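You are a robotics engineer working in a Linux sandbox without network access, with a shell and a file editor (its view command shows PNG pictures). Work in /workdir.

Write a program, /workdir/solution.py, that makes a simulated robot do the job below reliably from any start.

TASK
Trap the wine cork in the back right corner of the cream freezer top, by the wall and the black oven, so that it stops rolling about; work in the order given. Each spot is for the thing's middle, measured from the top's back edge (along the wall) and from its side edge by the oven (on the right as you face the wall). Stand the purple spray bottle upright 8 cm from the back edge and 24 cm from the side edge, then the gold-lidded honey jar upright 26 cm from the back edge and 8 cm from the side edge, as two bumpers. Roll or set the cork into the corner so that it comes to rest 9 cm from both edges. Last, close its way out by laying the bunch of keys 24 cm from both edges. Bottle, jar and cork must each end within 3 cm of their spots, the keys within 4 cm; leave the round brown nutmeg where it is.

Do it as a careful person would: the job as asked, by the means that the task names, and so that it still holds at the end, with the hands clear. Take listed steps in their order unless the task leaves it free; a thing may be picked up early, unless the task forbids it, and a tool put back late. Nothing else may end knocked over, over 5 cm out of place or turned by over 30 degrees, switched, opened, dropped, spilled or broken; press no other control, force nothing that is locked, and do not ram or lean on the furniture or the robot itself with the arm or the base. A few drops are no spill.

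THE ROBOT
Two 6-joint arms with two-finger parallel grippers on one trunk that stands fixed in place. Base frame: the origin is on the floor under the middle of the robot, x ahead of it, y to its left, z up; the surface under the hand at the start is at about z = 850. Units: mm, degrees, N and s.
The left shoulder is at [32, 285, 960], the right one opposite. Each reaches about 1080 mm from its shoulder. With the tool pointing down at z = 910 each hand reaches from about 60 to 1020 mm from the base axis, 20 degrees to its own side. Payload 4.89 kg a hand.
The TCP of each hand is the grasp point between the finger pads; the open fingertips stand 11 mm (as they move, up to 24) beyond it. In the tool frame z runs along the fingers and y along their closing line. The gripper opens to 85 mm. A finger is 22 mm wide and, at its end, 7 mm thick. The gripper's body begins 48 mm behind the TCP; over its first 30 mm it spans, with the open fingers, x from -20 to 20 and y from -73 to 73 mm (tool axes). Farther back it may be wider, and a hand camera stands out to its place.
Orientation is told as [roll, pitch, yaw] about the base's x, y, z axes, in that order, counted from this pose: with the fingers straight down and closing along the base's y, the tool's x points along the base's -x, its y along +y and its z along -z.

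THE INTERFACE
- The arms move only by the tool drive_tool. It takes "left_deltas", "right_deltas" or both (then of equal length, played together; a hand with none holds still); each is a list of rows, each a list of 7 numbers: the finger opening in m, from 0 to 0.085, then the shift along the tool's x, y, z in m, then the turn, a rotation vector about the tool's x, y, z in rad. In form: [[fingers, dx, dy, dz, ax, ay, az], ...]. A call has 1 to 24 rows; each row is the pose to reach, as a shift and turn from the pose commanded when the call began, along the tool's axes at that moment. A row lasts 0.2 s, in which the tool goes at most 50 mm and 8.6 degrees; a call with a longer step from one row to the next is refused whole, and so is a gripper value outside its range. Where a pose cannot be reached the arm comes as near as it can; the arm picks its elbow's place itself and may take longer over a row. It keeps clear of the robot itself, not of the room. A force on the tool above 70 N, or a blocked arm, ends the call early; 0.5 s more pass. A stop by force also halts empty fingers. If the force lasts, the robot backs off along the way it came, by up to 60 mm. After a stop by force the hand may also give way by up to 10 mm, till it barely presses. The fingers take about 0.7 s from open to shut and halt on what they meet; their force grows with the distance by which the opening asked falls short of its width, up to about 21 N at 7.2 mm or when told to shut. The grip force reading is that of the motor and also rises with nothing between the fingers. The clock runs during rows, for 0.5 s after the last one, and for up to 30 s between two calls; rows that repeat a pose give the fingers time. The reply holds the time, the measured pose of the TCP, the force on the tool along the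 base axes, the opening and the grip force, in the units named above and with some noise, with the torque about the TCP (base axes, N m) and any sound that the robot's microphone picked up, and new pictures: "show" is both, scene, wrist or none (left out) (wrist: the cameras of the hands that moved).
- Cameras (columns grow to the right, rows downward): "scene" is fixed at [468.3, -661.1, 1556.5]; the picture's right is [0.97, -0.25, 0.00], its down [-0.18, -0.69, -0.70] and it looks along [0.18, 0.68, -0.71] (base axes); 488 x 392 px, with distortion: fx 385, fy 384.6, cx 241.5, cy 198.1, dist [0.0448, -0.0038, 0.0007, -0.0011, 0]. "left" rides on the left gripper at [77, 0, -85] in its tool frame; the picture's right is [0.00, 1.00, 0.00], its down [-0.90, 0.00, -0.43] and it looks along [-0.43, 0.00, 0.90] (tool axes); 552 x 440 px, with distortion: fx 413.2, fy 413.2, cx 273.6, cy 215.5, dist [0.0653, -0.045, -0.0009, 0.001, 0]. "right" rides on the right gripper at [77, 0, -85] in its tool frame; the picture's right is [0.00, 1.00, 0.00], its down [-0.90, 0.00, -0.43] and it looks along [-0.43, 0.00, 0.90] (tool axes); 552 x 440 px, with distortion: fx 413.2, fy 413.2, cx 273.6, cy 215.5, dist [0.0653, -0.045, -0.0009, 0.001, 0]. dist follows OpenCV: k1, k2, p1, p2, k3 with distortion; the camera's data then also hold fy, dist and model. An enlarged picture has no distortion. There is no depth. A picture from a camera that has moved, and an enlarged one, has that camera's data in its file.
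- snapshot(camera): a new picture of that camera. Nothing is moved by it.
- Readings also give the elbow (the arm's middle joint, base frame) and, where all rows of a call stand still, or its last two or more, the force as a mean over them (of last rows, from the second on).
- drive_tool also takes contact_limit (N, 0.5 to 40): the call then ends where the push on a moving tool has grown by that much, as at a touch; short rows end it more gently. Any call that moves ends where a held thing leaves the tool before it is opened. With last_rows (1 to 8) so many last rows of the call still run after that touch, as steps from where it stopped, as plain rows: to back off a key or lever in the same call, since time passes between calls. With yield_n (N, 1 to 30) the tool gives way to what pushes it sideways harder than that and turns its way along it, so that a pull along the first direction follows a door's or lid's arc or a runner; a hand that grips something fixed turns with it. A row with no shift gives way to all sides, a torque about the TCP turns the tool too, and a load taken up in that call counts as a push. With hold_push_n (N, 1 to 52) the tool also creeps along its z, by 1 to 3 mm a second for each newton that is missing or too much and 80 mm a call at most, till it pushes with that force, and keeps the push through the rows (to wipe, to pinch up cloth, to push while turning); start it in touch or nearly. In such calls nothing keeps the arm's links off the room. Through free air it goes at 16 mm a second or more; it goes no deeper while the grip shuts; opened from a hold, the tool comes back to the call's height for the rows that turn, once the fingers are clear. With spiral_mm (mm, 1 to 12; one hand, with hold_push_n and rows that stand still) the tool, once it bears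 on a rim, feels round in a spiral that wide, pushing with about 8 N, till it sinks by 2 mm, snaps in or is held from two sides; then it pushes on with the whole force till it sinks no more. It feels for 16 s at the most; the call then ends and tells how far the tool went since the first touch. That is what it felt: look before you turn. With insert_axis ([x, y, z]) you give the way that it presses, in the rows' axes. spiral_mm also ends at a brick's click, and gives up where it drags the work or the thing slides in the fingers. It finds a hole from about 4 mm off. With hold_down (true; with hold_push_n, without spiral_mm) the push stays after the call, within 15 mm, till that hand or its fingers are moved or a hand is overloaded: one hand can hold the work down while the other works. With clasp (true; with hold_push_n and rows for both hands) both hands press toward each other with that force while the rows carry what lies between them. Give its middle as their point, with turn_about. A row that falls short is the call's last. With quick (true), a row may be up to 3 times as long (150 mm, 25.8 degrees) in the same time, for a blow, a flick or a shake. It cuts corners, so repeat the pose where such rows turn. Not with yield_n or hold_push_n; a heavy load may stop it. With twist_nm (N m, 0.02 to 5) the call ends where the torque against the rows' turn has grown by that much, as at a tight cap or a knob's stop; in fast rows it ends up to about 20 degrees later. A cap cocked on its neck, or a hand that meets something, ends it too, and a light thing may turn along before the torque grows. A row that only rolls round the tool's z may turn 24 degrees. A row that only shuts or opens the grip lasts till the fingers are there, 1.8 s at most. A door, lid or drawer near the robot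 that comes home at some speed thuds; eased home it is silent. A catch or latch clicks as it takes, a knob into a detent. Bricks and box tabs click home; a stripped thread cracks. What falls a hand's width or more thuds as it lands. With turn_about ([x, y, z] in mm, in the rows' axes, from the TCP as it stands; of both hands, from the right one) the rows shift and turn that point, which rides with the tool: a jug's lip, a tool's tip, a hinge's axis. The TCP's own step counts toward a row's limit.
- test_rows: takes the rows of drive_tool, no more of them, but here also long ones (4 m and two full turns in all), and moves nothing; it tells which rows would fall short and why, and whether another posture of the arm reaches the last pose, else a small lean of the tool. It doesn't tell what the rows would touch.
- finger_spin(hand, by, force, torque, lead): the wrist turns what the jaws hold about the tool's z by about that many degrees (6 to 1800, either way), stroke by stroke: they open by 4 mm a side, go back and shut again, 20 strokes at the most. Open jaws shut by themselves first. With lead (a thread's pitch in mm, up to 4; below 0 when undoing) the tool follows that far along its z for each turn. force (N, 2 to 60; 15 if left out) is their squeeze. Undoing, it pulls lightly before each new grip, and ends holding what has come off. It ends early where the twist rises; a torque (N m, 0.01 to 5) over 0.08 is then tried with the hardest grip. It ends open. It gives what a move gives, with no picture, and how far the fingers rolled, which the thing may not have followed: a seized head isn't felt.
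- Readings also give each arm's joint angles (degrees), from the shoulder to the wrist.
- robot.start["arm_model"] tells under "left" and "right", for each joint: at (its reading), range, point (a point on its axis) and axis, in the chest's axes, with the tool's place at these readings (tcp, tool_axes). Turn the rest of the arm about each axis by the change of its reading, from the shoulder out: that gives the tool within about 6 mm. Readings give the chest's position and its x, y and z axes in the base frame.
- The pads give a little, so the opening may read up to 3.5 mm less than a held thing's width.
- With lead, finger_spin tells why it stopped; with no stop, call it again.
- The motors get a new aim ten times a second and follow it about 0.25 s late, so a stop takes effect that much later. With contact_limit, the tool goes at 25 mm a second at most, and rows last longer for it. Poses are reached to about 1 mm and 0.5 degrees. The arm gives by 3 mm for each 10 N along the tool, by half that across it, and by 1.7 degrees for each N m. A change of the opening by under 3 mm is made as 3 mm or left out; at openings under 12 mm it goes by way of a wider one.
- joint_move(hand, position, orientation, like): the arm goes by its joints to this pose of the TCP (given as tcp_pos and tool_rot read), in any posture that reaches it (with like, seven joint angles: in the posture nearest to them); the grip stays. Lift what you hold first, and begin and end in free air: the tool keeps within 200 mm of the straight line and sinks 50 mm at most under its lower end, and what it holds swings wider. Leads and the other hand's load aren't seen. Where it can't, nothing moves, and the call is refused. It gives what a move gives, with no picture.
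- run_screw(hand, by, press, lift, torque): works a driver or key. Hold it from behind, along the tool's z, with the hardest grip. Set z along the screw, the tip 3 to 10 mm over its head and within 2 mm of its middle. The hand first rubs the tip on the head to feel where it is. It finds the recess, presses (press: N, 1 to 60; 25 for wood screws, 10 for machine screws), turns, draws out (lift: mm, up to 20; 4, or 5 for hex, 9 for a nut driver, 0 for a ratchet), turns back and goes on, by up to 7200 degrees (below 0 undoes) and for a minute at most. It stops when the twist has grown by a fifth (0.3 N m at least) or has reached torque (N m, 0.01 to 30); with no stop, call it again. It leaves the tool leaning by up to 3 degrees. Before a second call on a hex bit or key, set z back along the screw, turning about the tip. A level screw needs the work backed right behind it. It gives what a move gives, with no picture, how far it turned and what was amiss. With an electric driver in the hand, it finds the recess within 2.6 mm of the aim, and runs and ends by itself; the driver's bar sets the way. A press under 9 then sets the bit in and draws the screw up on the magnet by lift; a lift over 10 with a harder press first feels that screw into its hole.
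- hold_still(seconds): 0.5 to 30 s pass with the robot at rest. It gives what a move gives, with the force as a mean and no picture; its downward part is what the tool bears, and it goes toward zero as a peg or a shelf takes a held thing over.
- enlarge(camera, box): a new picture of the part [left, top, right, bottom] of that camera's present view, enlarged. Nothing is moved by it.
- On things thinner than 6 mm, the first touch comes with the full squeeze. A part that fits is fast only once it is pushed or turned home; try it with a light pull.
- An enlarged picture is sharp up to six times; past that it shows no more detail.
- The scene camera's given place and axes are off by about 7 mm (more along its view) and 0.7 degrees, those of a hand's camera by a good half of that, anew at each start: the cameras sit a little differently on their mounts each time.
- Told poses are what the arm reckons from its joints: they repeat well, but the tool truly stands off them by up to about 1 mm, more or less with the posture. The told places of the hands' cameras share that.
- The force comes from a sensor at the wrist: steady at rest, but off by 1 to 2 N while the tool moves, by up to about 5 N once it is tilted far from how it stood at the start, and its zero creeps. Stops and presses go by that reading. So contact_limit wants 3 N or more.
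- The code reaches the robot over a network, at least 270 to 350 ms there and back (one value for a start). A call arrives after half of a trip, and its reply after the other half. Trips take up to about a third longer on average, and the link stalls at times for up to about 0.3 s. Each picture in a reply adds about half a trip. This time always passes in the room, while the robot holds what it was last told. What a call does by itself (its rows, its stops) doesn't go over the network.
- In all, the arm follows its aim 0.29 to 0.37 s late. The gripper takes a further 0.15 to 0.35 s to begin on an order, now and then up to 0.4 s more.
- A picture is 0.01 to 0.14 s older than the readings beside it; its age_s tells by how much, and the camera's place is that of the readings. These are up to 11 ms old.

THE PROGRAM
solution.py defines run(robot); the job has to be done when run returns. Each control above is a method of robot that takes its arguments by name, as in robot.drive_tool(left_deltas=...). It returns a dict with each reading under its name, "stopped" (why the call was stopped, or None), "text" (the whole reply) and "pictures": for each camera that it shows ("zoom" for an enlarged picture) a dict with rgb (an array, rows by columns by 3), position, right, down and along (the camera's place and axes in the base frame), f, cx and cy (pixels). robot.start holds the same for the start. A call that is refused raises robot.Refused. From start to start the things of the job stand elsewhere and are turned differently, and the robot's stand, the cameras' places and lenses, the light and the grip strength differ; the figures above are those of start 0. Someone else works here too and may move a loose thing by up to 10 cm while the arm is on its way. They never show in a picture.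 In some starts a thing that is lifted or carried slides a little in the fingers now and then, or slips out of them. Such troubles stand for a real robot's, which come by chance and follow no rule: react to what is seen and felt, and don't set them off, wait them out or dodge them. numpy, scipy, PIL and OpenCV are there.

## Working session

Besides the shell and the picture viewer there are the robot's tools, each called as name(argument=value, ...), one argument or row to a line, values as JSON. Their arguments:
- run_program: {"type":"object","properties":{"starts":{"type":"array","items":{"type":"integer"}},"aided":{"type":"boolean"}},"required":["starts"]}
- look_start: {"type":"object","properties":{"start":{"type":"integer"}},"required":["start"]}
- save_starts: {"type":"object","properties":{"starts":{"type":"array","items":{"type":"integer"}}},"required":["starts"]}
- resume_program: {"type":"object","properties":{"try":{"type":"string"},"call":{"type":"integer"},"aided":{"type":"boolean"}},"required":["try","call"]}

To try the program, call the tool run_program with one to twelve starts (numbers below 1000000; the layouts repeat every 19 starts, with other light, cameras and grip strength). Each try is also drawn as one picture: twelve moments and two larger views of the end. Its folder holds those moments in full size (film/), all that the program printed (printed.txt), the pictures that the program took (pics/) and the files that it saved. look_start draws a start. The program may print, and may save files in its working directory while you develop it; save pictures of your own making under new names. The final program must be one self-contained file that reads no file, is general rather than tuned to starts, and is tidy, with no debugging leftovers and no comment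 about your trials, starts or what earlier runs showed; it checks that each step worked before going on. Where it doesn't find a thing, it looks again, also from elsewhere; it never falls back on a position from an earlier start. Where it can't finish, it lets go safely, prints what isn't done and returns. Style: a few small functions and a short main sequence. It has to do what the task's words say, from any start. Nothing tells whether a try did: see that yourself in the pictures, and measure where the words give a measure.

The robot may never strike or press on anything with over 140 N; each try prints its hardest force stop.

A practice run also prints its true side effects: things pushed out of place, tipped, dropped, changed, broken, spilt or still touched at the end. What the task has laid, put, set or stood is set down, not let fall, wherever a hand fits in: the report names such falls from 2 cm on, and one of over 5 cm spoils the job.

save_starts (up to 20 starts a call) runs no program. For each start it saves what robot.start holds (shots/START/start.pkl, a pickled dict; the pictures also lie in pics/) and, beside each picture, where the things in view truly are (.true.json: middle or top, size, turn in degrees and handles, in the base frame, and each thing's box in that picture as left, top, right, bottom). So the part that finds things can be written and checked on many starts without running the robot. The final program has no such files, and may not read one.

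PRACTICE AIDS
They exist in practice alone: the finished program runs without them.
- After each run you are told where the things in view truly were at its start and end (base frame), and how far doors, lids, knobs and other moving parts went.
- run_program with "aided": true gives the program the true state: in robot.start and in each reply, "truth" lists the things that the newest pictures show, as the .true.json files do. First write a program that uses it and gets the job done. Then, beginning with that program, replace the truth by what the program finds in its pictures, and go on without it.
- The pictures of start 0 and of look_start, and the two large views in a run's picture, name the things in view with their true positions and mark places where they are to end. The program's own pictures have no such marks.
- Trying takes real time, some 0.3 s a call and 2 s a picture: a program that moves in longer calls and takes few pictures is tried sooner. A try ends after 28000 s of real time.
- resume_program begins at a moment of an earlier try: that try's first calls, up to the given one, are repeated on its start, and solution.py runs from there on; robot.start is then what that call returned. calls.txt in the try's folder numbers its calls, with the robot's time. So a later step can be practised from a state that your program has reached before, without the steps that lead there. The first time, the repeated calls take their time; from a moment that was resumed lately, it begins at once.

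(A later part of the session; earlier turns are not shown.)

View /workdir/dev/a.png

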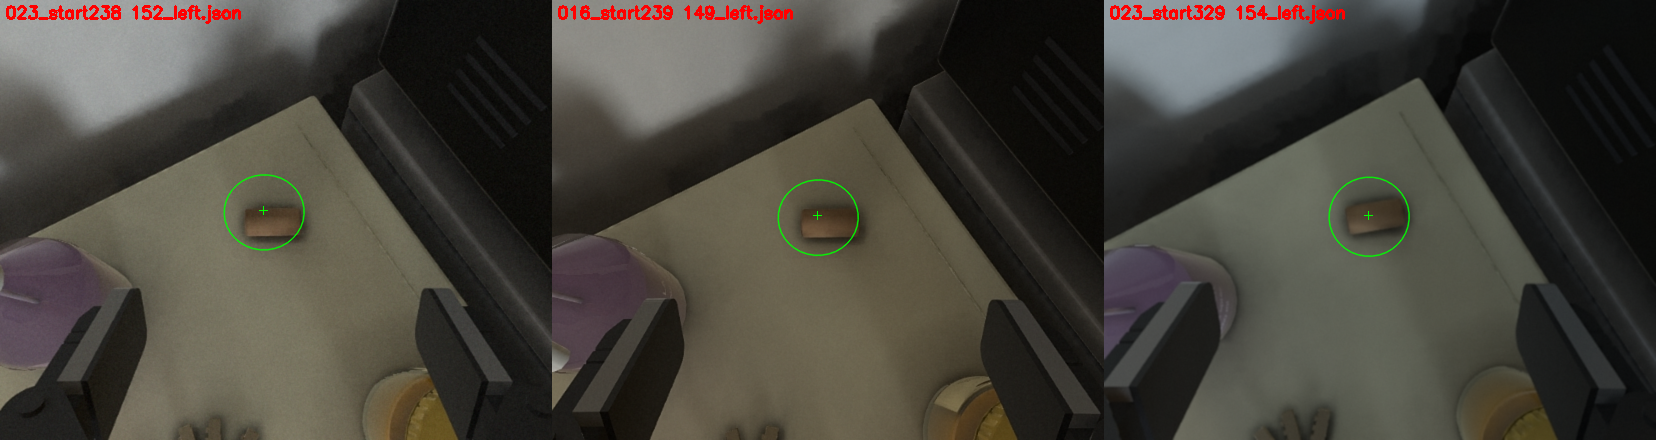

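run_program(
  starts=[500,501,502,503,504,505,506,507,508,509,510,511],
)

```text
start 500: the program ran to its end; ended at 337 s after 117 calls; force stops 0; side effects: none; picture: runs/024_start500/film.png
truly, at the start (base frame, mm): spray bottle middle [810.0, -214.0, 943.0], turned -56.0 degrees; freezer top top [661.0, -39.0, 850.0], turned -135.0 degrees; honey jar middle [482.0, 20.0, 900.0], turned -55.0 degrees; cork middle [693.0, -105.0, 860.0], turned -164.0 degrees; key bunch middle [647.0, 272.0, 856.0], turned -68.0 degrees; nutmeg middle [621.0, -327.0, 858.0], turned -135.0 degrees; spray trigger middle [794.0, -190.0, 991.0], turned to -0.0 degrees (shut 0.0, open 20.0); eighth door key middle [632.0, 227.0, 855.0], turned to 0.0 degrees (shut -14.0, open 14.0); seventh door key middle [628.0, 232.0, 851.0], turned to 0.0 degrees (shut -14.0, open 14.0); fifth door key middle [665.0, 218.0, 855.0], turned to 0.0 degrees (shut -14.0, open 14.0); sixth door key middle [675.0, 223.0, 858.0], turned to 0.0 degrees (shut -14.0, open 14.0); fourth door key middle [671.0, 220.0, 851.0], turned to 0.0 degrees (shut -14.0, open 14.0); third door key middle [682.0, 267.0, 858.0], turned to -0.0 degrees (shut -14.0, open 14.0); second door key middle [690.0, 253.0, 855.0], turned to -0.0 degrees (shut -14.0, open 14.0); first door key middle [687.0, 262.0, 851.0], turned to 0.0 degrees (shut -14.0, open 14.0)
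truly, at the end (base frame, mm): spray bottle middle [838.0, 85.0, 943.0], turned 5.0 degrees; freezer top top [661.0, -39.0, 850.0], turned -135.0 degrees; honey jar middle [830.0, -154.0, 900.0], turned -53.0 degrees; cork middle [940.0, -27.0, 860.0], turned -154.0 degrees; key bunch middle [725.0, -14.0, 856.0], turned -65.0 degrees; nutmeg middle [621.0, -327.0, 858.0], turned -135.0 degrees
truly, parts that move: spray trigger turns from 0 (shut) to 20 (open) degrees: -0 at the start, -0 to -0 on the way, -0 at the end; eighth door key turns from -14 (shut) to 14 (open) degrees: 0 at the start, -0.2 to 0 on the way, -0.2 at the end; seventh door key turns from -14 (shut) to 14 (open) degrees: 0 at the start, -0.2 to 0 on the way, -0.2 at the end; fifth door key turns from -14 (shut) to 14 (open) degrees: 0 at the start, -0.2 to 0 on the way, -0.2 at the end; sixth door key turns from -14 (shut) to 14 (open) degrees: 0 at the start, -0.2 to 0 on the way, -0.2 at the end; fourth door key turns from -14 (shut) to 14 (open) degrees: 0 at the start, -0.4 to 0 on the way, -0.4 at the end; third door key turns from -14 (shut) to 14 (open) degrees: -0 at the start, -0 to -0 on the way, -0 at the end; second door key turns from -14 (shut) to 14 (open) degrees: -0 at the start, -0.1 to -0 on the way, -0.1 at the end

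start 501: the program ran to its end; ended at 350 s after 120 calls; force stops 0; side effects: none; picture: runs/024_start501/film.png
truly, at the start (base frame, mm): spray bottle middle [989.0, -10.0, 943.0], turned 9.0 degrees; freezer top top [661.0, -39.0, 850.0], turned -135.0 degrees; honey jar middle [407.0, -54.0, 900.0], turned -16.0 degrees; cork middle [653.0, -138.0, 860.0], turned -53.0 degrees; key bunch middle [585.0, 175.0, 856.0], turned -107.0 degrees; seventh door key middle [544.0, 156.0, 851.0], turned to 0.0 degrees (shut -14.0, open 14.0); eighth door key middle [544.0, 149.0, 855.0], turned to 0.0 degrees (shut -14.0, open 14.0); third door key middle [609.0, 148.0, 858.0], turned to -0.0 degrees (shut -14.0, open 14.0); first door key middle [609.0, 141.0, 851.0], turned to 0.0 degrees (shut -14.0, open 14.0); second door key middle [606.0, 133.0, 855.0], turned to -0.0 degrees (shut -14.0, open 14.0); sixth door key middle [575.0, 119.0, 858.0], turned to 0.0 degrees (shut -14.0, open 14.0); fifth door key middle [564.0, 121.0, 855.0], turned to 0.0 degrees (shut -14.0, open 14.0); fourth door key middle [570.0, 119.0, 851.0], turned to 0.0 degrees (shut -14.0, open 14.0); nutmeg middle [633.0, -315.0, 858.0], turned -135.0 degrees
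truly, at the end (base frame, mm): spray bottle middle [843.0, 85.0, 943.0], turned 5.0 degrees; freezer top top [661.0, -39.0, 850.0], turned -135.0 degrees; honey jar middle [828.0, -157.0, 900.0], turned -18.0 degrees; cork middle [944.0, -27.0, 860.0], turned -145.0 degrees; key bunch middle [733.0, -15.0, 856.0], turned -105.0 degrees; nutmeg middle [633.0, -315.0, 858.0], turned -135.0 degrees
truly, parts that move: seventh door key turns from -14 (shut) to 14 (open) degrees: 0 at the start, -0.3 to 0 on the way, -0.3 at the end; eighth door key turns from -14 (shut) to 14 (open) degrees: 0 at the start, 0 to 0 on the way, 0 at the end; third door key turns from -14 (shut) to 14 (open) degrees: -0 at the start, -0 to -0 on the way, 0 at the end; first door key turns from -14 (shut) to 14 (open) degrees: 0 at the start, -0.2 to 0 on the way, -0.2 at the end; second door key turns from -14 (shut) to 14 (open) degrees: -0 at the start, -0 to -0 on the way, 0 at the end; sixth door key turns from -14 (shut) to 14 (open) degrees: 0 at the start, 0 to 0 on the way, 0 at the end; fifth door key turns from -14 (shut) to 14 (open) degrees: 0 at the start, 0 to 0 on the way, 0 at the end; fourth door key turns from -14 (shut) to 14 (open) degrees: 0 at the start, -0.4 to 0 on the way, -0.4 at the end

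start 502: the program ran to its end; ended at 341 s after 118 calls; force stops 0; side effects: none; picture: runs/024_start502/film.png
truly, at the start (base frame, mm): spray bottle middle [847.0, -57.0, 943.0], turned 113.0 degrees; freezer top top [661.0, -39.0, 850.0], turned -135.0 degrees; honey jar middle [617.0, -126.0, 900.0], turned 1.0 degrees; cork middle [537.0, -39.0, 860.0], turned -42.0 degrees; key bunch middle [507.0, 122.0, 856.0], turned -94.0 degrees; third door key middle [537.0, 102.0, 858.0], turned to -0.0 degrees (shut -14.0, open 14.0); first door key middle [539.0, 95.0, 851.0], turned to 0.0 degrees (shut -14.0, open 14.0); second door key middle [537.0, 86.0, 855.0], turned to -0.0 degrees (shut -14.0, open 14.0); eighth door key middle [473.0, 88.0, 855.0], turned to 0.0 degrees (shut -14.0, open 14.0); seventh door key middle [472.0, 95.0, 851.0], turned to 0.0 degrees (shut -14.0, open 14.0); sixth door key middle [511.0, 66.0, 858.0], turned to 0.0 degrees (shut -14.0, open 14.0); fifth door key middle [499.0, 65.0, 855.0], turned to 0.0 degrees (shut -14.0, open 14.0); fourth door key middle [506.0, 64.0, 851.0], turned to 0.0 degrees (shut -14.0, open 14.0); nutmeg middle [643.0, -305.0, 858.0], turned -135.0 degrees; spray trigger middle [858.0, -84.0, 991.0], turned to -0.0 degrees (shut 0.0, open 20.0)
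truly, at the end (base frame, mm): spray bottle middle [842.0, 87.0, 943.0], turned 165.0 degrees; freezer top top [661.0, -39.0, 850.0], turned -135.0 degrees; honey jar middle [827.0, -155.0, 900.0], turned 1.0 degrees; cork middle [939.0, -29.0, 860.0], turned 14.0 degrees; key bunch middle [729.0, -11.0, 856.0], turned -94.0 degrees; nutmeg middle [643.0, -305.0, 858.0], turned -135.0 degrees
truly, parts that move: third door key turns from -14 (shut) to 14 (open) degrees: -0 at the start, -0 to 0.1 on the way, 0 at the end; first door key turns from -14 (shut) to 14 (open) degrees: 0 at the start, -0.5 to 0.1 on the way, 0 at the end; second door key turns from -14 (shut) to 14 (open) degrees: -0 at the start, -0 to 0.1 on the way, 0.1 at the end; eighth door key turns from -14 (shut) to 14 (open) degrees: 0 at the start, 0 to 0.1 on the way, 0.1 at the end; seventh door key turns from -14 (shut) to 14 (open) degrees: 0 at the start, 0 to 0 on the way, -0 at the end; sixth door key turns from -14 (shut) to 14 (open) degrees: 0 at the start, 0 to 0.1 on the way, 0.1 at the end; fifth door key turns from -14 (shut) to 14 (open) degrees: 0 at the start, 0 to 0.1 on the way, 0.1 at the end; fourth door key turns from -14 (shut) to 14 (open) degrees: 0 at the start, 0 to 0.4 on the way, 0.4 at the end

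start 503: the program ran to its end; ended at 339 s after 115 calls; force stops 0; side effects: none; picture: runs/024_start503/film.png
truly, at the start (base frame, mm): spray bottle middle [796.0, -97.0, 943.0], turned -49.0 degrees; freezer top top [661.0, -110.0, 850.0], turned -135.0 degrees; honey jar middle [392.0, -114.0, 900.0], turned -67.0 degrees; cork middle [596.0, -182.0, 860.0], turned -135.0 degrees; key bunch middle [642.0, 127.0, 856.0], turned -94.0 degrees; eighth door key middle [608.0, 94.0, 855.0], turned to 0.0 degrees (shut -14.0, open 14.0); seventh door key middle [606.0, 100.0, 851.0], turned to 0.0 degrees (shut -14.0, open 14.0); fifth door key middle [633.0, 71.0, 855.0], turned to 0.0 degrees (shut -14.0, open 14.0); sixth door key middle [645.0, 71.0, 858.0], turned to 0.0 degrees (shut -14.0, open 14.0); fourth door key middle [640.0, 70.0, 851.0], turned to 0.0 degrees (shut -14.0, open 14.0); third door key middle [671.0, 107.0, 858.0], turned to -0.0 degrees (shut -14.0, open 14.0); second door key middle [671.0, 91.0, 855.0], turned to -0.0 degrees (shut -14.0, open 14.0); first door key middle [673.0, 101.0, 851.0], turned to 0.0 degrees (shut -14.0, open 14.0); spray trigger middle [777.0, -75.0, 991.0], turned to -0.0 degrees (shut 0.0, open 20.0); nutmeg middle [616.0, -403.0, 858.0], turned -135.0 degrees
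truly, at the end (base frame, mm): spray bottle middle [835.0, 16.0, 943.0], turned -5.0 degrees; freezer top top [661.0, -110.0, 850.0], turned -135.0 degrees; honey jar middle [824.0, -226.0, 900.0], turned -68.0 degrees; cork middle [937.0, -99.0, 860.0], turned -156.0 degrees; key bunch middle [727.0, -83.0, 856.0], turned -95.0 degrees; nutmeg middle [616.0, -403.0, 858.0], turned -135.0 degrees
truly, parts that move: eighth door key turns from -14 (shut) to 14 (open) degrees: 0 at the start, 0 to 0 on the way, -0 at the end; seventh door key turns from -14 (shut) to 14 (open) degrees: 0 at the start, -0.4 to 0 on the way, -0.4 at the end; fifth door key turns from -14 (shut) to 14 (open) degrees: 0 at the start, 0 to 0 on the way, -0 at the end; sixth door key turns from -14 (shut) to 14 (open) degrees: 0 at the start, 0 to 0 on the way, -0 at the end; fourth door key turns from -14 (shut) to 14 (open) degrees: 0 at the start, -0.4 to 0 on the way, -0.4 at the end; third door key turns from -14 (shut) to 14 (open) degrees: -0 at the start, -0 to -0 on the way, 0 at the end; second door key turns from -14 (shut) to 14 (open) degrees: -0 at the start, -0 to -0 on the way, -0 at the end; first door key turns from -14 (shut) to 14 (open) degrees: 0 at the start, 0 to 0 on the way, -0 at the end

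start 504: the program ran to its end; ended at 380 s after 125 calls; force stops 0; side effects: none; picture: runs/024_start504/film.png
truly, at the start (base frame, mm): spray bottle middle [843.0, -184.0, 943.0], turned -119.0 degrees; freezer top top [732.0, -39.0, 850.0], turned -135.0 degrees; honey jar middle [557.0, 81.0, 900.0], turned 31.0 degrees; cork middle [660.0, -249.0, 860.0], turned -42.0 degrees; key bunch middle [623.0, 191.0, 856.0], turned -90.0 degrees; third door key middle [654.0, 173.0, 858.0], turned to -0.0 degrees (shut -14.0, open 14.0); first door key middle [656.0, 167.0, 851.0], turned to 0.0 degrees (shut -14.0, open 14.0); second door key middle [655.0, 157.0, 855.0], turned to -0.0 degrees (shut -14.0, open 14.0); nutmeg middle [724.0, -294.0, 858.0], turned -135.0 degrees; seventh door key middle [590.0, 161.0, 851.0], turned to 0.0 degrees (shut -14.0, open 14.0); eighth door key middle [592.0, 155.0, 855.0], turned to 0.0 degrees (shut -14.0, open 14.0); sixth door key middle [630.0, 135.0, 858.0], turned to 0.0 degrees (shut -14.0, open 14.0); fifth door key middle [619.0, 134.0, 855.0], turned to 0.0 degrees (shut -14.0, open 14.0); spray trigger middle [857.0, -158.0, 991.0], turned to -0.0 degrees (shut 0.0, open 20.0); fourth door key middle [626.0, 134.0, 851.0], turned to 0.0 degrees (shut -14.0, open 14.0)
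truly, at the end (base frame, mm): spray bottle middle [909.0, 85.0, 943.0], turned -145.0 degrees; freezer top top [732.0, -39.0, 850.0], turned -135.0 degrees; honey jar middle [895.0, -155.0, 900.0], turned 31.0 degrees; cork middle [1008.0, -28.0, 860.0], turned 15.0 degrees; key bunch middle [792.0, -15.0, 856.0], turned -85.0 degrees
truly, parts that move: third door key turns from -14 (shut) to 14 (open) degrees: -0 at the start, -0 to -0 on the way, -0 at the end; first door key turns from -14 (shut) to 14 (open) degrees: 0 at the start, -0.1 to 0.6 on the way, 0.6 at the end; second door key turns from -14 (shut) to 14 (open) degrees: -0 at the start, -0 to -0 on the way, 0 at the end; seventh door key turns from -14 (shut) to 14 (open) degrees: 0 at the start, -0.1 to 0 on the way, -0.1 at the end; eighth door key turns from -14 (shut) to 14 (open) degrees: 0 at the start, 0 to 0 on the way, -0 at the end; sixth door key turns from -14 (shut) to 14 (open) degrees: 0 at the start, 0 to 0 on the way, 0 at the end; fifth door key turns from -14 (shut) to 14 (open) degrees: 0 at the start, 0 to 0 on the way, -0 at the end; spray trigger turns from 0 (shut) to 20 (open) degrees: -0 at the start, -0 to -0 on the way, -0 at the end

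start 505: the program ran to its end; ended at 426 s after 140 calls; force stops 0; side effects: none; picture: runs/024_start505/film.png
truly, at the start (base frame, mm): spray bottle middle [857.0, -74.0, 943.0], turned 75.0 degrees; freezer top top [732.0, -39.0, 850.0], turned -135.0 degrees; honey jar middle [482.0, 52.0, 900.0], turned 74.0 degrees; cork middle [750.0, 60.0, 860.0], turned 178.0 degrees; key bunch middle [684.0, 195.0, 856.0], turned -72.0 degrees; nutmeg middle [799.0, -220.0, 858.0], turned -135.0 degrees; spray trigger middle [850.0, -102.0, 991.0], turned to -0.0 degrees (shut 0.0, open 20.0); eighth door key middle [666.0, 151.0, 855.0], turned to 0.0 degrees (shut -14.0, open 14.0); seventh door key middle [662.0, 157.0, 851.0], turned to 0.0 degrees (shut -14.0, open 14.0); fifth door key middle [698.0, 140.0, 855.0], turned to 0.0 degrees (shut -14.0, open 14.0); sixth door key middle [708.0, 144.0, 858.0], turned to 0.0 degrees (shut -14.0, open 14.0); third door key middle [719.0, 187.0, 858.0], turned to -0.0 degrees (shut -14.0, open 14.0); fourth door key middle [704.0, 141.0, 851.0], turned to 0.0 degrees (shut -14.0, open 14.0); second door key middle [725.0, 173.0, 855.0], turned to -0.0 degrees (shut -14.0, open 14.0); first door key middle [723.0, 182.0, 851.0], turned to 0.0 degrees (shut -14.0, open 14.0); dishwasher power button middle [750.0, -540.0, 768.0], slid to -0.0 (shut 0.0, open 3.0)
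truly, at the end (base frame, mm): spray bottle middle [905.0, 83.0, 943.0], turned 35.0 degrees; freezer top top [732.0, -39.0, 850.0], turned -135.0 degrees; honey jar middle [896.0, -156.0, 900.0], turned 76.0 degrees; cork middle [1007.0, -29.0, 860.0], turned -164.0 degrees; key bunch middle [790.0, -17.0, 856.0], turned -65.0 degrees
truly, parts that move: spray trigger turns from 0 (shut) to 20 (open) degrees: -0 at the start, -0 to -0 on the way, -0 at the end; eighth door key turns from -14 (shut) to 14 (open) degrees: 0 at the start, 0 to 0 on the way, 0 at the end; seventh door key turns from -14 (shut) to 14 (open) degrees: 0 at the start, -0.1 to 0 on the way, -0.1 at the end; fifth door key turns from -14 (shut) to 14 (open) degrees: 0 at the start, 0 to 0 on the way, -0 at the end; sixth door key turns from -14 (shut) to 14 (open) degrees: 0 at the start, 0 to 0 on the way, -0 at the end; third door key turns from -14 (shut) to 14 (open) degrees: -0 at the start, -0 to -0 on the way, 0 at the end; fourth door key turns from -14 (shut) to 14 (open) degrees: 0 at the start, -0.2 to 0 on the way, -0.2 at the end; second door key turns from -14 (shut) to 14 (open) degrees: -0 at the start, -0 to -0 on the way, 0 at the end
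Looking again: the right arm stopped: stopped in row 5 (right hand): the force on the tool changed by as much as was asked; the commanded pose now lies on the row's line, as far along as the tool got.

start 506: the program ran to its end; ended at 386 s after 136 calls; force stops 0; side effects: none; picture: runs/024_start506/film.png
truly, at the start (base frame, mm): spray bottle middle [658.0, -125.0, 943.0], turned 148.0 degrees; freezer top top [661.0, -39.0, 850.0], turned -135.0 degrees; honey jar middle [465.0, -37.0, 900.0], turned 30.0 degrees; cork middle [400.0, -141.0, 860.0], turned -84.0 degrees; key bunch middle [681.0, 184.0, 856.0], turned -82.0 degrees; spray trigger middle [683.0, -141.0, 991.0], turned to -0.0 degrees (shut 0.0, open 20.0); eighth door key middle [654.0, 144.0, 855.0], turned to 0.0 degrees (shut -14.0, open 14.0); seventh door key middle [652.0, 150.0, 851.0], turned to 0.0 degrees (shut -14.0, open 14.0); fifth door key middle [684.0, 127.0, 855.0], turned to 0.0 degrees (shut -14.0, open 14.0); nutmeg middle [620.0, -328.0, 858.0], turned -135.0 degrees; sixth door key middle [695.0, 129.0, 858.0], turned to 0.0 degrees (shut -14.0, open 14.0); fourth door key middle [691.0, 127.0, 851.0], turned to 0.0 degrees (shut -14.0, open 14.0); third door key middle [713.0, 170.0, 858.0], turned to -0.0 degrees (shut -14.0, open 14.0); second door key middle [717.0, 155.0, 855.0], turned to -0.0 degrees (shut -14.0, open 14.0); first door key middle [717.0, 164.0, 851.0], turned to 0.0 degrees (shut -14.0, open 14.0)
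truly, at the end (base frame, mm): spray bottle middle [845.0, 89.0, 943.0], turned -175.0 degrees; freezer top top [661.0, -39.0, 850.0], turned -135.0 degrees; honey jar middle [829.0, -154.0, 900.0], turned 31.0 degrees; cork middle [941.0, -27.0, 860.0], turned -145.0 degrees; key bunch middle [726.0, -12.0, 856.0], turned -85.0 degrees; nutmeg middle [620.0, -328.0, 858.0], turned -135.0 degrees
truly, parts that move: spray trigger turns from 0 (shut) to 20 (open) degrees: -0 at the start, -0 to -0 on the way, -0 at the end; eighth door key turns from -14 (shut) to 14 (open) degrees: 0 at the start, 0 to 0.2 on the way, 0.1 at the end; seventh door key turns from -14 (shut) to 14 (open) degrees: 0 at the start, -2 to 0 on the way, -1.8 at the end; fifth door key turns from -14 (shut) to 14 (open) degrees: 0 at the start, 0 to 0.2 on the way, 0.2 at the end; sixth door key turns from -14 (shut) to 14 (open) degrees: 0 at the start, -0.1 to 0 on the way, -0.1 at the end; fourth door key turns from -14 (shut) to 14 (open) degrees: 0 at the start, 0 to 3.5 on the way, 3.2 at the end; third door key turns from -14 (shut) to 14 (open) degrees: -0 at the start, -0.2 to -0 on the way, -0.2 at the end; second door key turns from -14 (shut) to 14 (open) degrees: -0 at the start, -0 to -0 on the way, -0 at the end
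Looking again: the left arm stopped: stopped in row 7 (left hand): the held thing left the tool; the commanded pose is now the measured one.

start 507: the program ran to its end; ended at 430 s after 162 calls; force stops 0; side effects: none; picture: runs/024_start507/film.png
truly, at the start (base frame, mm): spray bottle middle [677.0, -49.0, 943.0], turned -2.0 degrees; freezer top top [661.0, -39.0, 850.0], turned -135.0 degrees; honey jar middle [502.0, -81.0, 900.0], turned -3.0 degrees; cork middle [532.0, 45.0, 860.0], turned 131.0 degrees; key bunch middle [576.0, 197.0, 856.0], turned -76.0 degrees; spray trigger middle [648.0, -48.0, 991.0], turned to -0.0 degrees (shut 0.0, open 20.0); third door key middle [610.0, 186.0, 858.0], turned to -0.0 degrees (shut -14.0, open 14.0); first door key middle [614.0, 181.0, 851.0], turned to 0.0 degrees (shut -14.0, open 14.0); second door key middle [615.0, 172.0, 855.0], turned to -0.0 degrees (shut -14.0, open 14.0); sixth door key middle [596.0, 144.0, 858.0], turned to 0.0 degrees (shut -14.0, open 14.0); eighth door key middle [554.0, 154.0, 855.0], turned to 0.0 degrees (shut -14.0, open 14.0); fifth door key middle [585.0, 140.0, 855.0], turned to 0.0 degrees (shut -14.0, open 14.0); seventh door key middle [550.0, 160.0, 851.0], turned to 0.0 degrees (shut -14.0, open 14.0); fourth door key middle [592.0, 142.0, 851.0], turned to 0.0 degrees (shut -14.0, open 14.0); nutmeg middle [626.0, -230.0, 858.0], turned -135.0 degrees
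truly, at the end (base frame, mm): spray bottle middle [833.0, 86.0, 943.0], turned -4.0 degrees; freezer top top [661.0, -39.0, 850.0], turned -135.0 degrees; honey jar middle [827.0, -155.0, 900.0], turned -19.0 degrees; cork middle [937.0, -28.0, 860.0], turned -155.0 degrees; key bunch middle [724.0, -15.0, 856.0], turned -75.0 degrees; nutmeg middle [626.0, -230.0, 858.0], turned -135.0 degrees
truly, parts that move: spray trigger turns from 0 (shut) to 20 (open) degrees: -0 at the start, -0 to -0 on the way, -0 at the end; third door key turns from -14 (shut) to 14 (open) degrees: -0 at the start, -0.1 to -0 on the way, -0.1 at the end; first door key turns from -14 (shut) to 14 (open) degrees: 0 at the start, -0.2 to 0 on the way, -0.2 at the end; second door key turns from -14 (shut) to 14 (open) degrees: -0 at the start, -0.2 to -0 on the way, -0.2 at the end; sixth door key turns from -14 (shut) to 14 (open) degrees: 0 at the start, -0.2 to 0 on the way, -0.2 at the end; eighth door key turns from -14 (shut) to 14 (open) degrees: 0 at the start, -0.1 to 0 on the way, -0.1 at the end; fifth door key turns from -14 (shut) to 14 (open) degrees: 0 at the start, -0.1 to 0 on the way, -0.1 at the end; seventh door key turns from -14 (shut) to 14 (open) degrees: 0 at the start, -0.6 to 0 on the way, -0.5 at the end
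Looking again: the left arm stopped: stopped in row 5 (left hand): the force on the tool changed by as much as was asked; the commanded pose now lies on the row's line, as far along as the tool got.
Looking again: the bottle did not come off the top.
Looking again: the right arm stopped: stopped in row 3 (right hand): the held thing left the tool; the commanded pose is now the measured one.

start 508: the program ran to its end; ended at 421 s after 147 calls; force stops 0; side effects: none; picture: runs/024_start508/film.png
truly, at the start (base frame, mm): spray bottle middle [780.0, -128.0, 943.0], turned -72.0 degrees; freezer top top [697.0, -74.0, 850.0], turned -135.0 degrees; honey jar middle [589.0, -296.0, 900.0], turned -45.0 degrees; cork middle [534.0, -221.0, 860.0], turned 7.0 degrees; key bunch middle [581.0, 14.0, 856.0], turned -75.0 degrees; spray trigger middle [771.0, -100.0, 991.0], turned to -0.0 degrees (shut 0.0, open 20.0); nutmeg middle [732.0, -335.0, 858.0], turned -135.0 degrees; third door key middle [615.0, 5.0, 858.0], turned to -0.0 degrees (shut -14.0, open 14.0); first door key middle [619.0, -1.0, 851.0], turned to 0.0 degrees (shut -14.0, open 14.0); second door key middle [621.0, -10.0, 855.0], turned to -0.0 degrees (shut -14.0, open 14.0); seventh door key middle [556.0, -23.0, 851.0], turned to 0.0 degrees (shut -14.0, open 14.0); sixth door key middle [603.0, -38.0, 858.0], turned to 0.0 degrees (shut -14.0, open 14.0); eighth door key middle [560.0, -29.0, 855.0], turned to 0.0 degrees (shut -14.0, open 14.0); fifth door key middle [592.0, -42.0, 855.0], turned to 0.0 degrees (shut -14.0, open 14.0); fourth door key middle [598.0, -40.0, 851.0], turned to 0.0 degrees (shut -14.0, open 14.0)
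truly, at the end (base frame, mm): spray bottle middle [871.0, 51.0, 943.0], turned -15.0 degrees; freezer top top [697.0, -74.0, 850.0], turned -135.0 degrees; honey jar middle [861.0, -191.0, 900.0], turned -47.0 degrees; cork middle [973.0, -64.0, 860.0], turned 25.0 degrees; key bunch middle [760.0, -50.0, 856.0], turned -85.0 degrees
truly, parts that move: spray trigger turns from 0 (shut) to 20 (open) degrees: -0 at the start, -0 to -0 on the way, -0 at the end; third door key turns from -14 (shut) to 14 (open) degrees: -0 at the start, -0.8 to -0 on the way, -0.8 at the end; first door key turns from -14 (shut) to 14 (open) degrees: 0 at the start, 0 to 14 on the way, 14 at the end; second door key turns from -14 (shut) to 14 (open) degrees: -0 at the start, -0.1 to 0.2 on the way, -0.1 at the end; seventh door key turns from -14 (shut) to 14 (open) degrees: 0 at the start, -0.3 to 0.6 on the way, -0.3 at the end; sixth door key turns from -14 (shut) to 14 (open) degrees: 0 at the start, -0.1 to 0.4 on the way, 0.2 at the end; eighth door key turns from -14 (shut) to 14 (open) degrees: 0 at the start, -0.4 to 0 on the way, -0.4 at the end; fifth door key turns from -14 (shut) to 14 (open) degrees: 0 at the start, -0.4 to 0.1 on the way, -0.4 at the end
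Looking again: the left arm stopped: stopped in row 3 (left hand): the held thing left the tool; the commanded pose is now the measured one.

start 509: the program ran to its end; ended at 343 s after 120 calls; force stops 0; side effects: none; picture: runs/024_start509/film.png
truly, at the start (base frame, mm): spray bottle middle [940.0, -61.0, 943.0], turned -53.0 degrees; freezer top top [661.0, -39.0, 850.0], turned -135.0 degrees; honey jar middle [394.0, 15.0, 900.0], turned 35.0 degrees; cork middle [679.0, -10.0, 860.0], turned 90.0 degrees; key bunch middle [524.0, 164.0, 856.0], turned -70.0 degrees; nutmeg middle [700.0, -303.0, 858.0], turned -135.0 degrees; third door key middle [559.0, 158.0, 858.0], turned to -0.0 degrees (shut -14.0, open 14.0); second door key middle [566.0, 144.0, 855.0], turned to -0.0 degrees (shut -14.0, open 14.0); first door key middle [564.0, 153.0, 851.0], turned to 0.0 degrees (shut -14.0, open 14.0); sixth door key middle [550.0, 114.0, 858.0], turned to 0.0 degrees (shut -14.0, open 14.0); eighth door key middle [507.0, 120.0, 855.0], turned to 0.0 degrees (shut -14.0, open 14.0); seventh door key middle [503.0, 125.0, 851.0], turned to 0.0 degrees (shut -14.0, open 14.0); fifth door key middle [540.0, 109.0, 855.0], turned to 0.0 degrees (shut -14.0, open 14.0); fourth door key middle [546.0, 111.0, 851.0], turned to 0.0 degrees (shut -14.0, open 14.0); oven door middle [975.0, -520.0, 1052.0], turned to 0.0 degrees (shut 0.0, open 88.0)
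truly, at the end (base frame, mm): spray bottle middle [837.0, 89.0, 943.0], turned -35.0 degrees; freezer top top [661.0, -39.0, 850.0], turned -135.0 degrees; honey jar middle [827.0, -155.0, 900.0], turned 34.0 degrees; cork middle [939.0, -29.0, 860.0], turned 25.0 degrees; key bunch middle [722.0, -15.0, 856.0], turned -65.0 degrees
truly, parts that move: third door key turns from -14 (shut) to 14 (open) degrees: -0 at the start, -0.1 to -0 on the way, -0.1 at the end; second door key turns from -14 (shut) to 14 (open) degrees: -0 at the start, -0.2 to -0 on the way, -0.2 at the end; first door key turns from -14 (shut) to 14 (open) degrees: 0 at the start, -0.2 to 0 on the way, -0.2 at the end; sixth door key turns from -14 (shut) to 14 (open) degrees: 0 at the start, -0.2 to 0 on the way, -0.2 at the end; eighth door key turns from -14 (shut) to 14 (open) degrees: 0 at the start, -0.1 to 0 on the way, -0.1 at the end; seventh door key turns from -14 (shut) to 14 (open) degrees: 0 at the start, -0.3 to 0 on the way, -0.3 at the end; fifth door key turns from -14 (shut) to 14 (open) degrees: 0 at the start, -0.2 to 0 on the way, -0.2 at the end; fourth door key turns from -14 (shut) to 14 (open) degrees: 0 at the start, -0.7 to 0 on the way, -0.7 at the end

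start 510: the program ran to its end; ended at 563 s after 212 calls; force stops 0; side effects: none; picture: runs/024_start510/film.png
truly, at the start (base frame, mm): spray bottle middle [976.0, -23.0, 943.0], turned -147.0 degrees; freezer top top [697.0, -3.0, 850.0], turned -135.0 degrees; honey jar middle [559.0, -149.0, 900.0], turned 147.0 degrees; cork middle [708.0, -163.0, 860.0], turned 178.0 degrees; key bunch middle [722.0, 212.0, 856.0], turned -105.0 degrees; nutmeg middle [736.0, -268.0, 858.0], turned -135.0 degrees; eighth door key middle [683.0, 185.0, 855.0], turned to 0.0 degrees (shut -14.0, open 14.0); seventh door key middle [683.0, 192.0, 851.0], turned to 0.0 degrees (shut -14.0, open 14.0); fifth door key middle [703.0, 158.0, 855.0], turned to 0.0 degrees (shut -14.0, open 14.0); sixth door key middle [715.0, 156.0, 858.0], turned to 0.0 degrees (shut -14.0, open 14.0); fourth door key middle [710.0, 156.0, 851.0], turned to 0.0 degrees (shut -14.0, open 14.0); third door key middle [747.0, 186.0, 858.0], turned to -0.0 degrees (shut -14.0, open 14.0); second door key middle [745.0, 171.0, 855.0], turned to -0.0 degrees (shut -14.0, open 14.0); first door key middle [748.0, 179.0, 851.0], turned to 0.0 degrees (shut -14.0, open 14.0); dishwasher power button middle [714.0, -505.0, 768.0], slid to -0.0 (shut 0.0, open 3.0)
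truly, at the end (base frame, mm): spray bottle middle [877.0, 123.0, 943.0], turned -155.0 degrees; freezer top top [697.0, -3.0, 850.0], turned -135.0 degrees; honey jar middle [864.0, -120.0, 900.0], turned 146.0 degrees; cork middle [975.0, 8.0, 861.0], turned 15.0 degrees; key bunch middle [769.0, 22.0, 856.0], turned -115.0 degrees
truly, parts that move: eighth door key turns from -14 (shut) to 14 (open) degrees: 0 at the start, 0 to 0.8 on the way, 0.8 at the end; seventh door key turns from -14 (shut) to 14 (open) degrees: 0 at the start, -0.2 to 0.4 on the way, 0.4 at the end; fifth door key turns from -14 (shut) to 14 (open) degrees: 0 at the start, 0 to 0.8 on the way, 0.8 at the end; sixth door key turns from -14 (shut) to 14 (open) degrees: 0 at the start, 0 to 0.3 on the way, 0.3 at the end; fourth door key turns from -14 (shut) to 14 (open) degrees: 0 at the start, -0.3 to 10.9 on the way, 10.7 at the end; third door key turns from -14 (shut) to 14 (open) degrees: -0 at the start, -1.2 to -0 on the way, -1.2 at the end; second door key turns from -14 (shut) to 14 (open) degrees: -0 at the start, -1 to -0 on the way, -1 at the end; first door key turns from -14 (shut) to 14 (open) degrees: 0 at the start, -0.4 to 0 on the way, -0.4 at the end
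Looking again: the right arm stopped: stopped in row 4 (right hand): the force on the tool changed by as much as was asked; the commanded pose now lies on the row's line, as far along as the tool got.
Looking again: the cork is no longer where it was.
Looking again: the right arm stopped: stopped in row 1 (right hand): the held thing left the tool; the commanded pose is now the measured one.
Looking again: the right arm stopped: stopped in row 7 (right hand): the held thing left the tool; the commanded pose is now the measured one.
Looking again: the left arm stopped: stopped in row 12 (left hand): the held thing left the tool; the commanded pose is now the measured one.

start 511: the program ran to its end; ended at 383 s after 130 calls; force stops 0; side effects: none; picture: runs/024_start511/film.png
truly, at the start (base frame, mm): spray bottle middle [741.0, 4.0, 943.0], turned -85.0 degrees; freezer top top [661.0, -39.0, 850.0], turned -135.0 degrees; honey jar middle [347.0, -30.0, 900.0], turned -170.0 degrees; cork middle [420.0, -178.0, 860.0], turned 94.0 degrees; key bunch middle [708.0, 190.0, 856.0], turned -91.0 degrees; nutmeg middle [711.0, -237.0, 858.0], turned -135.0 degrees; eighth door key middle [676.0, 154.0, 855.0], turned to 0.0 degrees (shut -14.0, open 14.0); seventh door key middle [674.0, 160.0, 851.0], turned to 0.0 degrees (shut -14.0, open 14.0); fifth door key middle [703.0, 133.0, 855.0], turned to 0.0 degrees (shut -14.0, open 14.0); sixth door key middle [715.0, 134.0, 858.0], turned to 0.0 degrees (shut -14.0, open 14.0); fourth door key middle [710.0, 132.0, 851.0], turned to 0.0 degrees (shut -14.0, open 14.0); third door key middle [739.0, 171.0, 858.0], turned to -0.0 degrees (shut -14.0, open 14.0); second door key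 middle [740.0, 156.0, 855.0], turned to -0.0 degrees (shut -14.0, open 14.0); first door key middle [741.0, 165.0, 851.0], turned to 0.0 degrees (shut -14.0, open 14.0)
truly, at the end (base frame, mm): spray bottle middle [833.0, 83.0, 943.0], turned 5.0 degrees; freezer top top [661.0, -39.0, 850.0], turned -135.0 degrees; honey jar middle [826.0, -155.0, 900.0], turned -170.0 degrees; cork middle [940.0, -29.0, 860.0], turned 35.0 degrees; key bunch middle [729.0, -13.0, 856.0], turned -95.0 degrees
truly, parts that move: eighth door key turns from -14 (shut) to 14 (open) degrees: 0 at the start, 0 to 0 on the way, 0 at the end; seventh door key turns from -14 (shut) to 14 (open) degrees: 0 at the start, -0.1 to 0 on the way, -0 at the end; fifth door key turns from -14 (shut) to 14 (open) degrees: 0 at the start, 0 to 0 on the way, 0 at the end; sixth door key turns from -14 (shut) to 14 (open) degrees: 0 at the start, 0 to 0 on the way, 0 at the end; fourth door key turns from -14 (shut) to 14 (open) degrees: 0 at the start, 0 to 0 on the way, 0 at the end; third door key turns from -14 (shut) to 14 (open) degrees: -0 at the start, -0 to -0 on the way, -0 at the end; second door key turns from -14 (shut) to 14 (open) degrees: -0 at the start, -0 to -0 on the way, 0 at the end; first door key turns from -14 (shut) to 14 (open) degrees: 0 at the start, 0 to 0 on the way, -0 at the end
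Looking again: the jar is no longer where it was.
```

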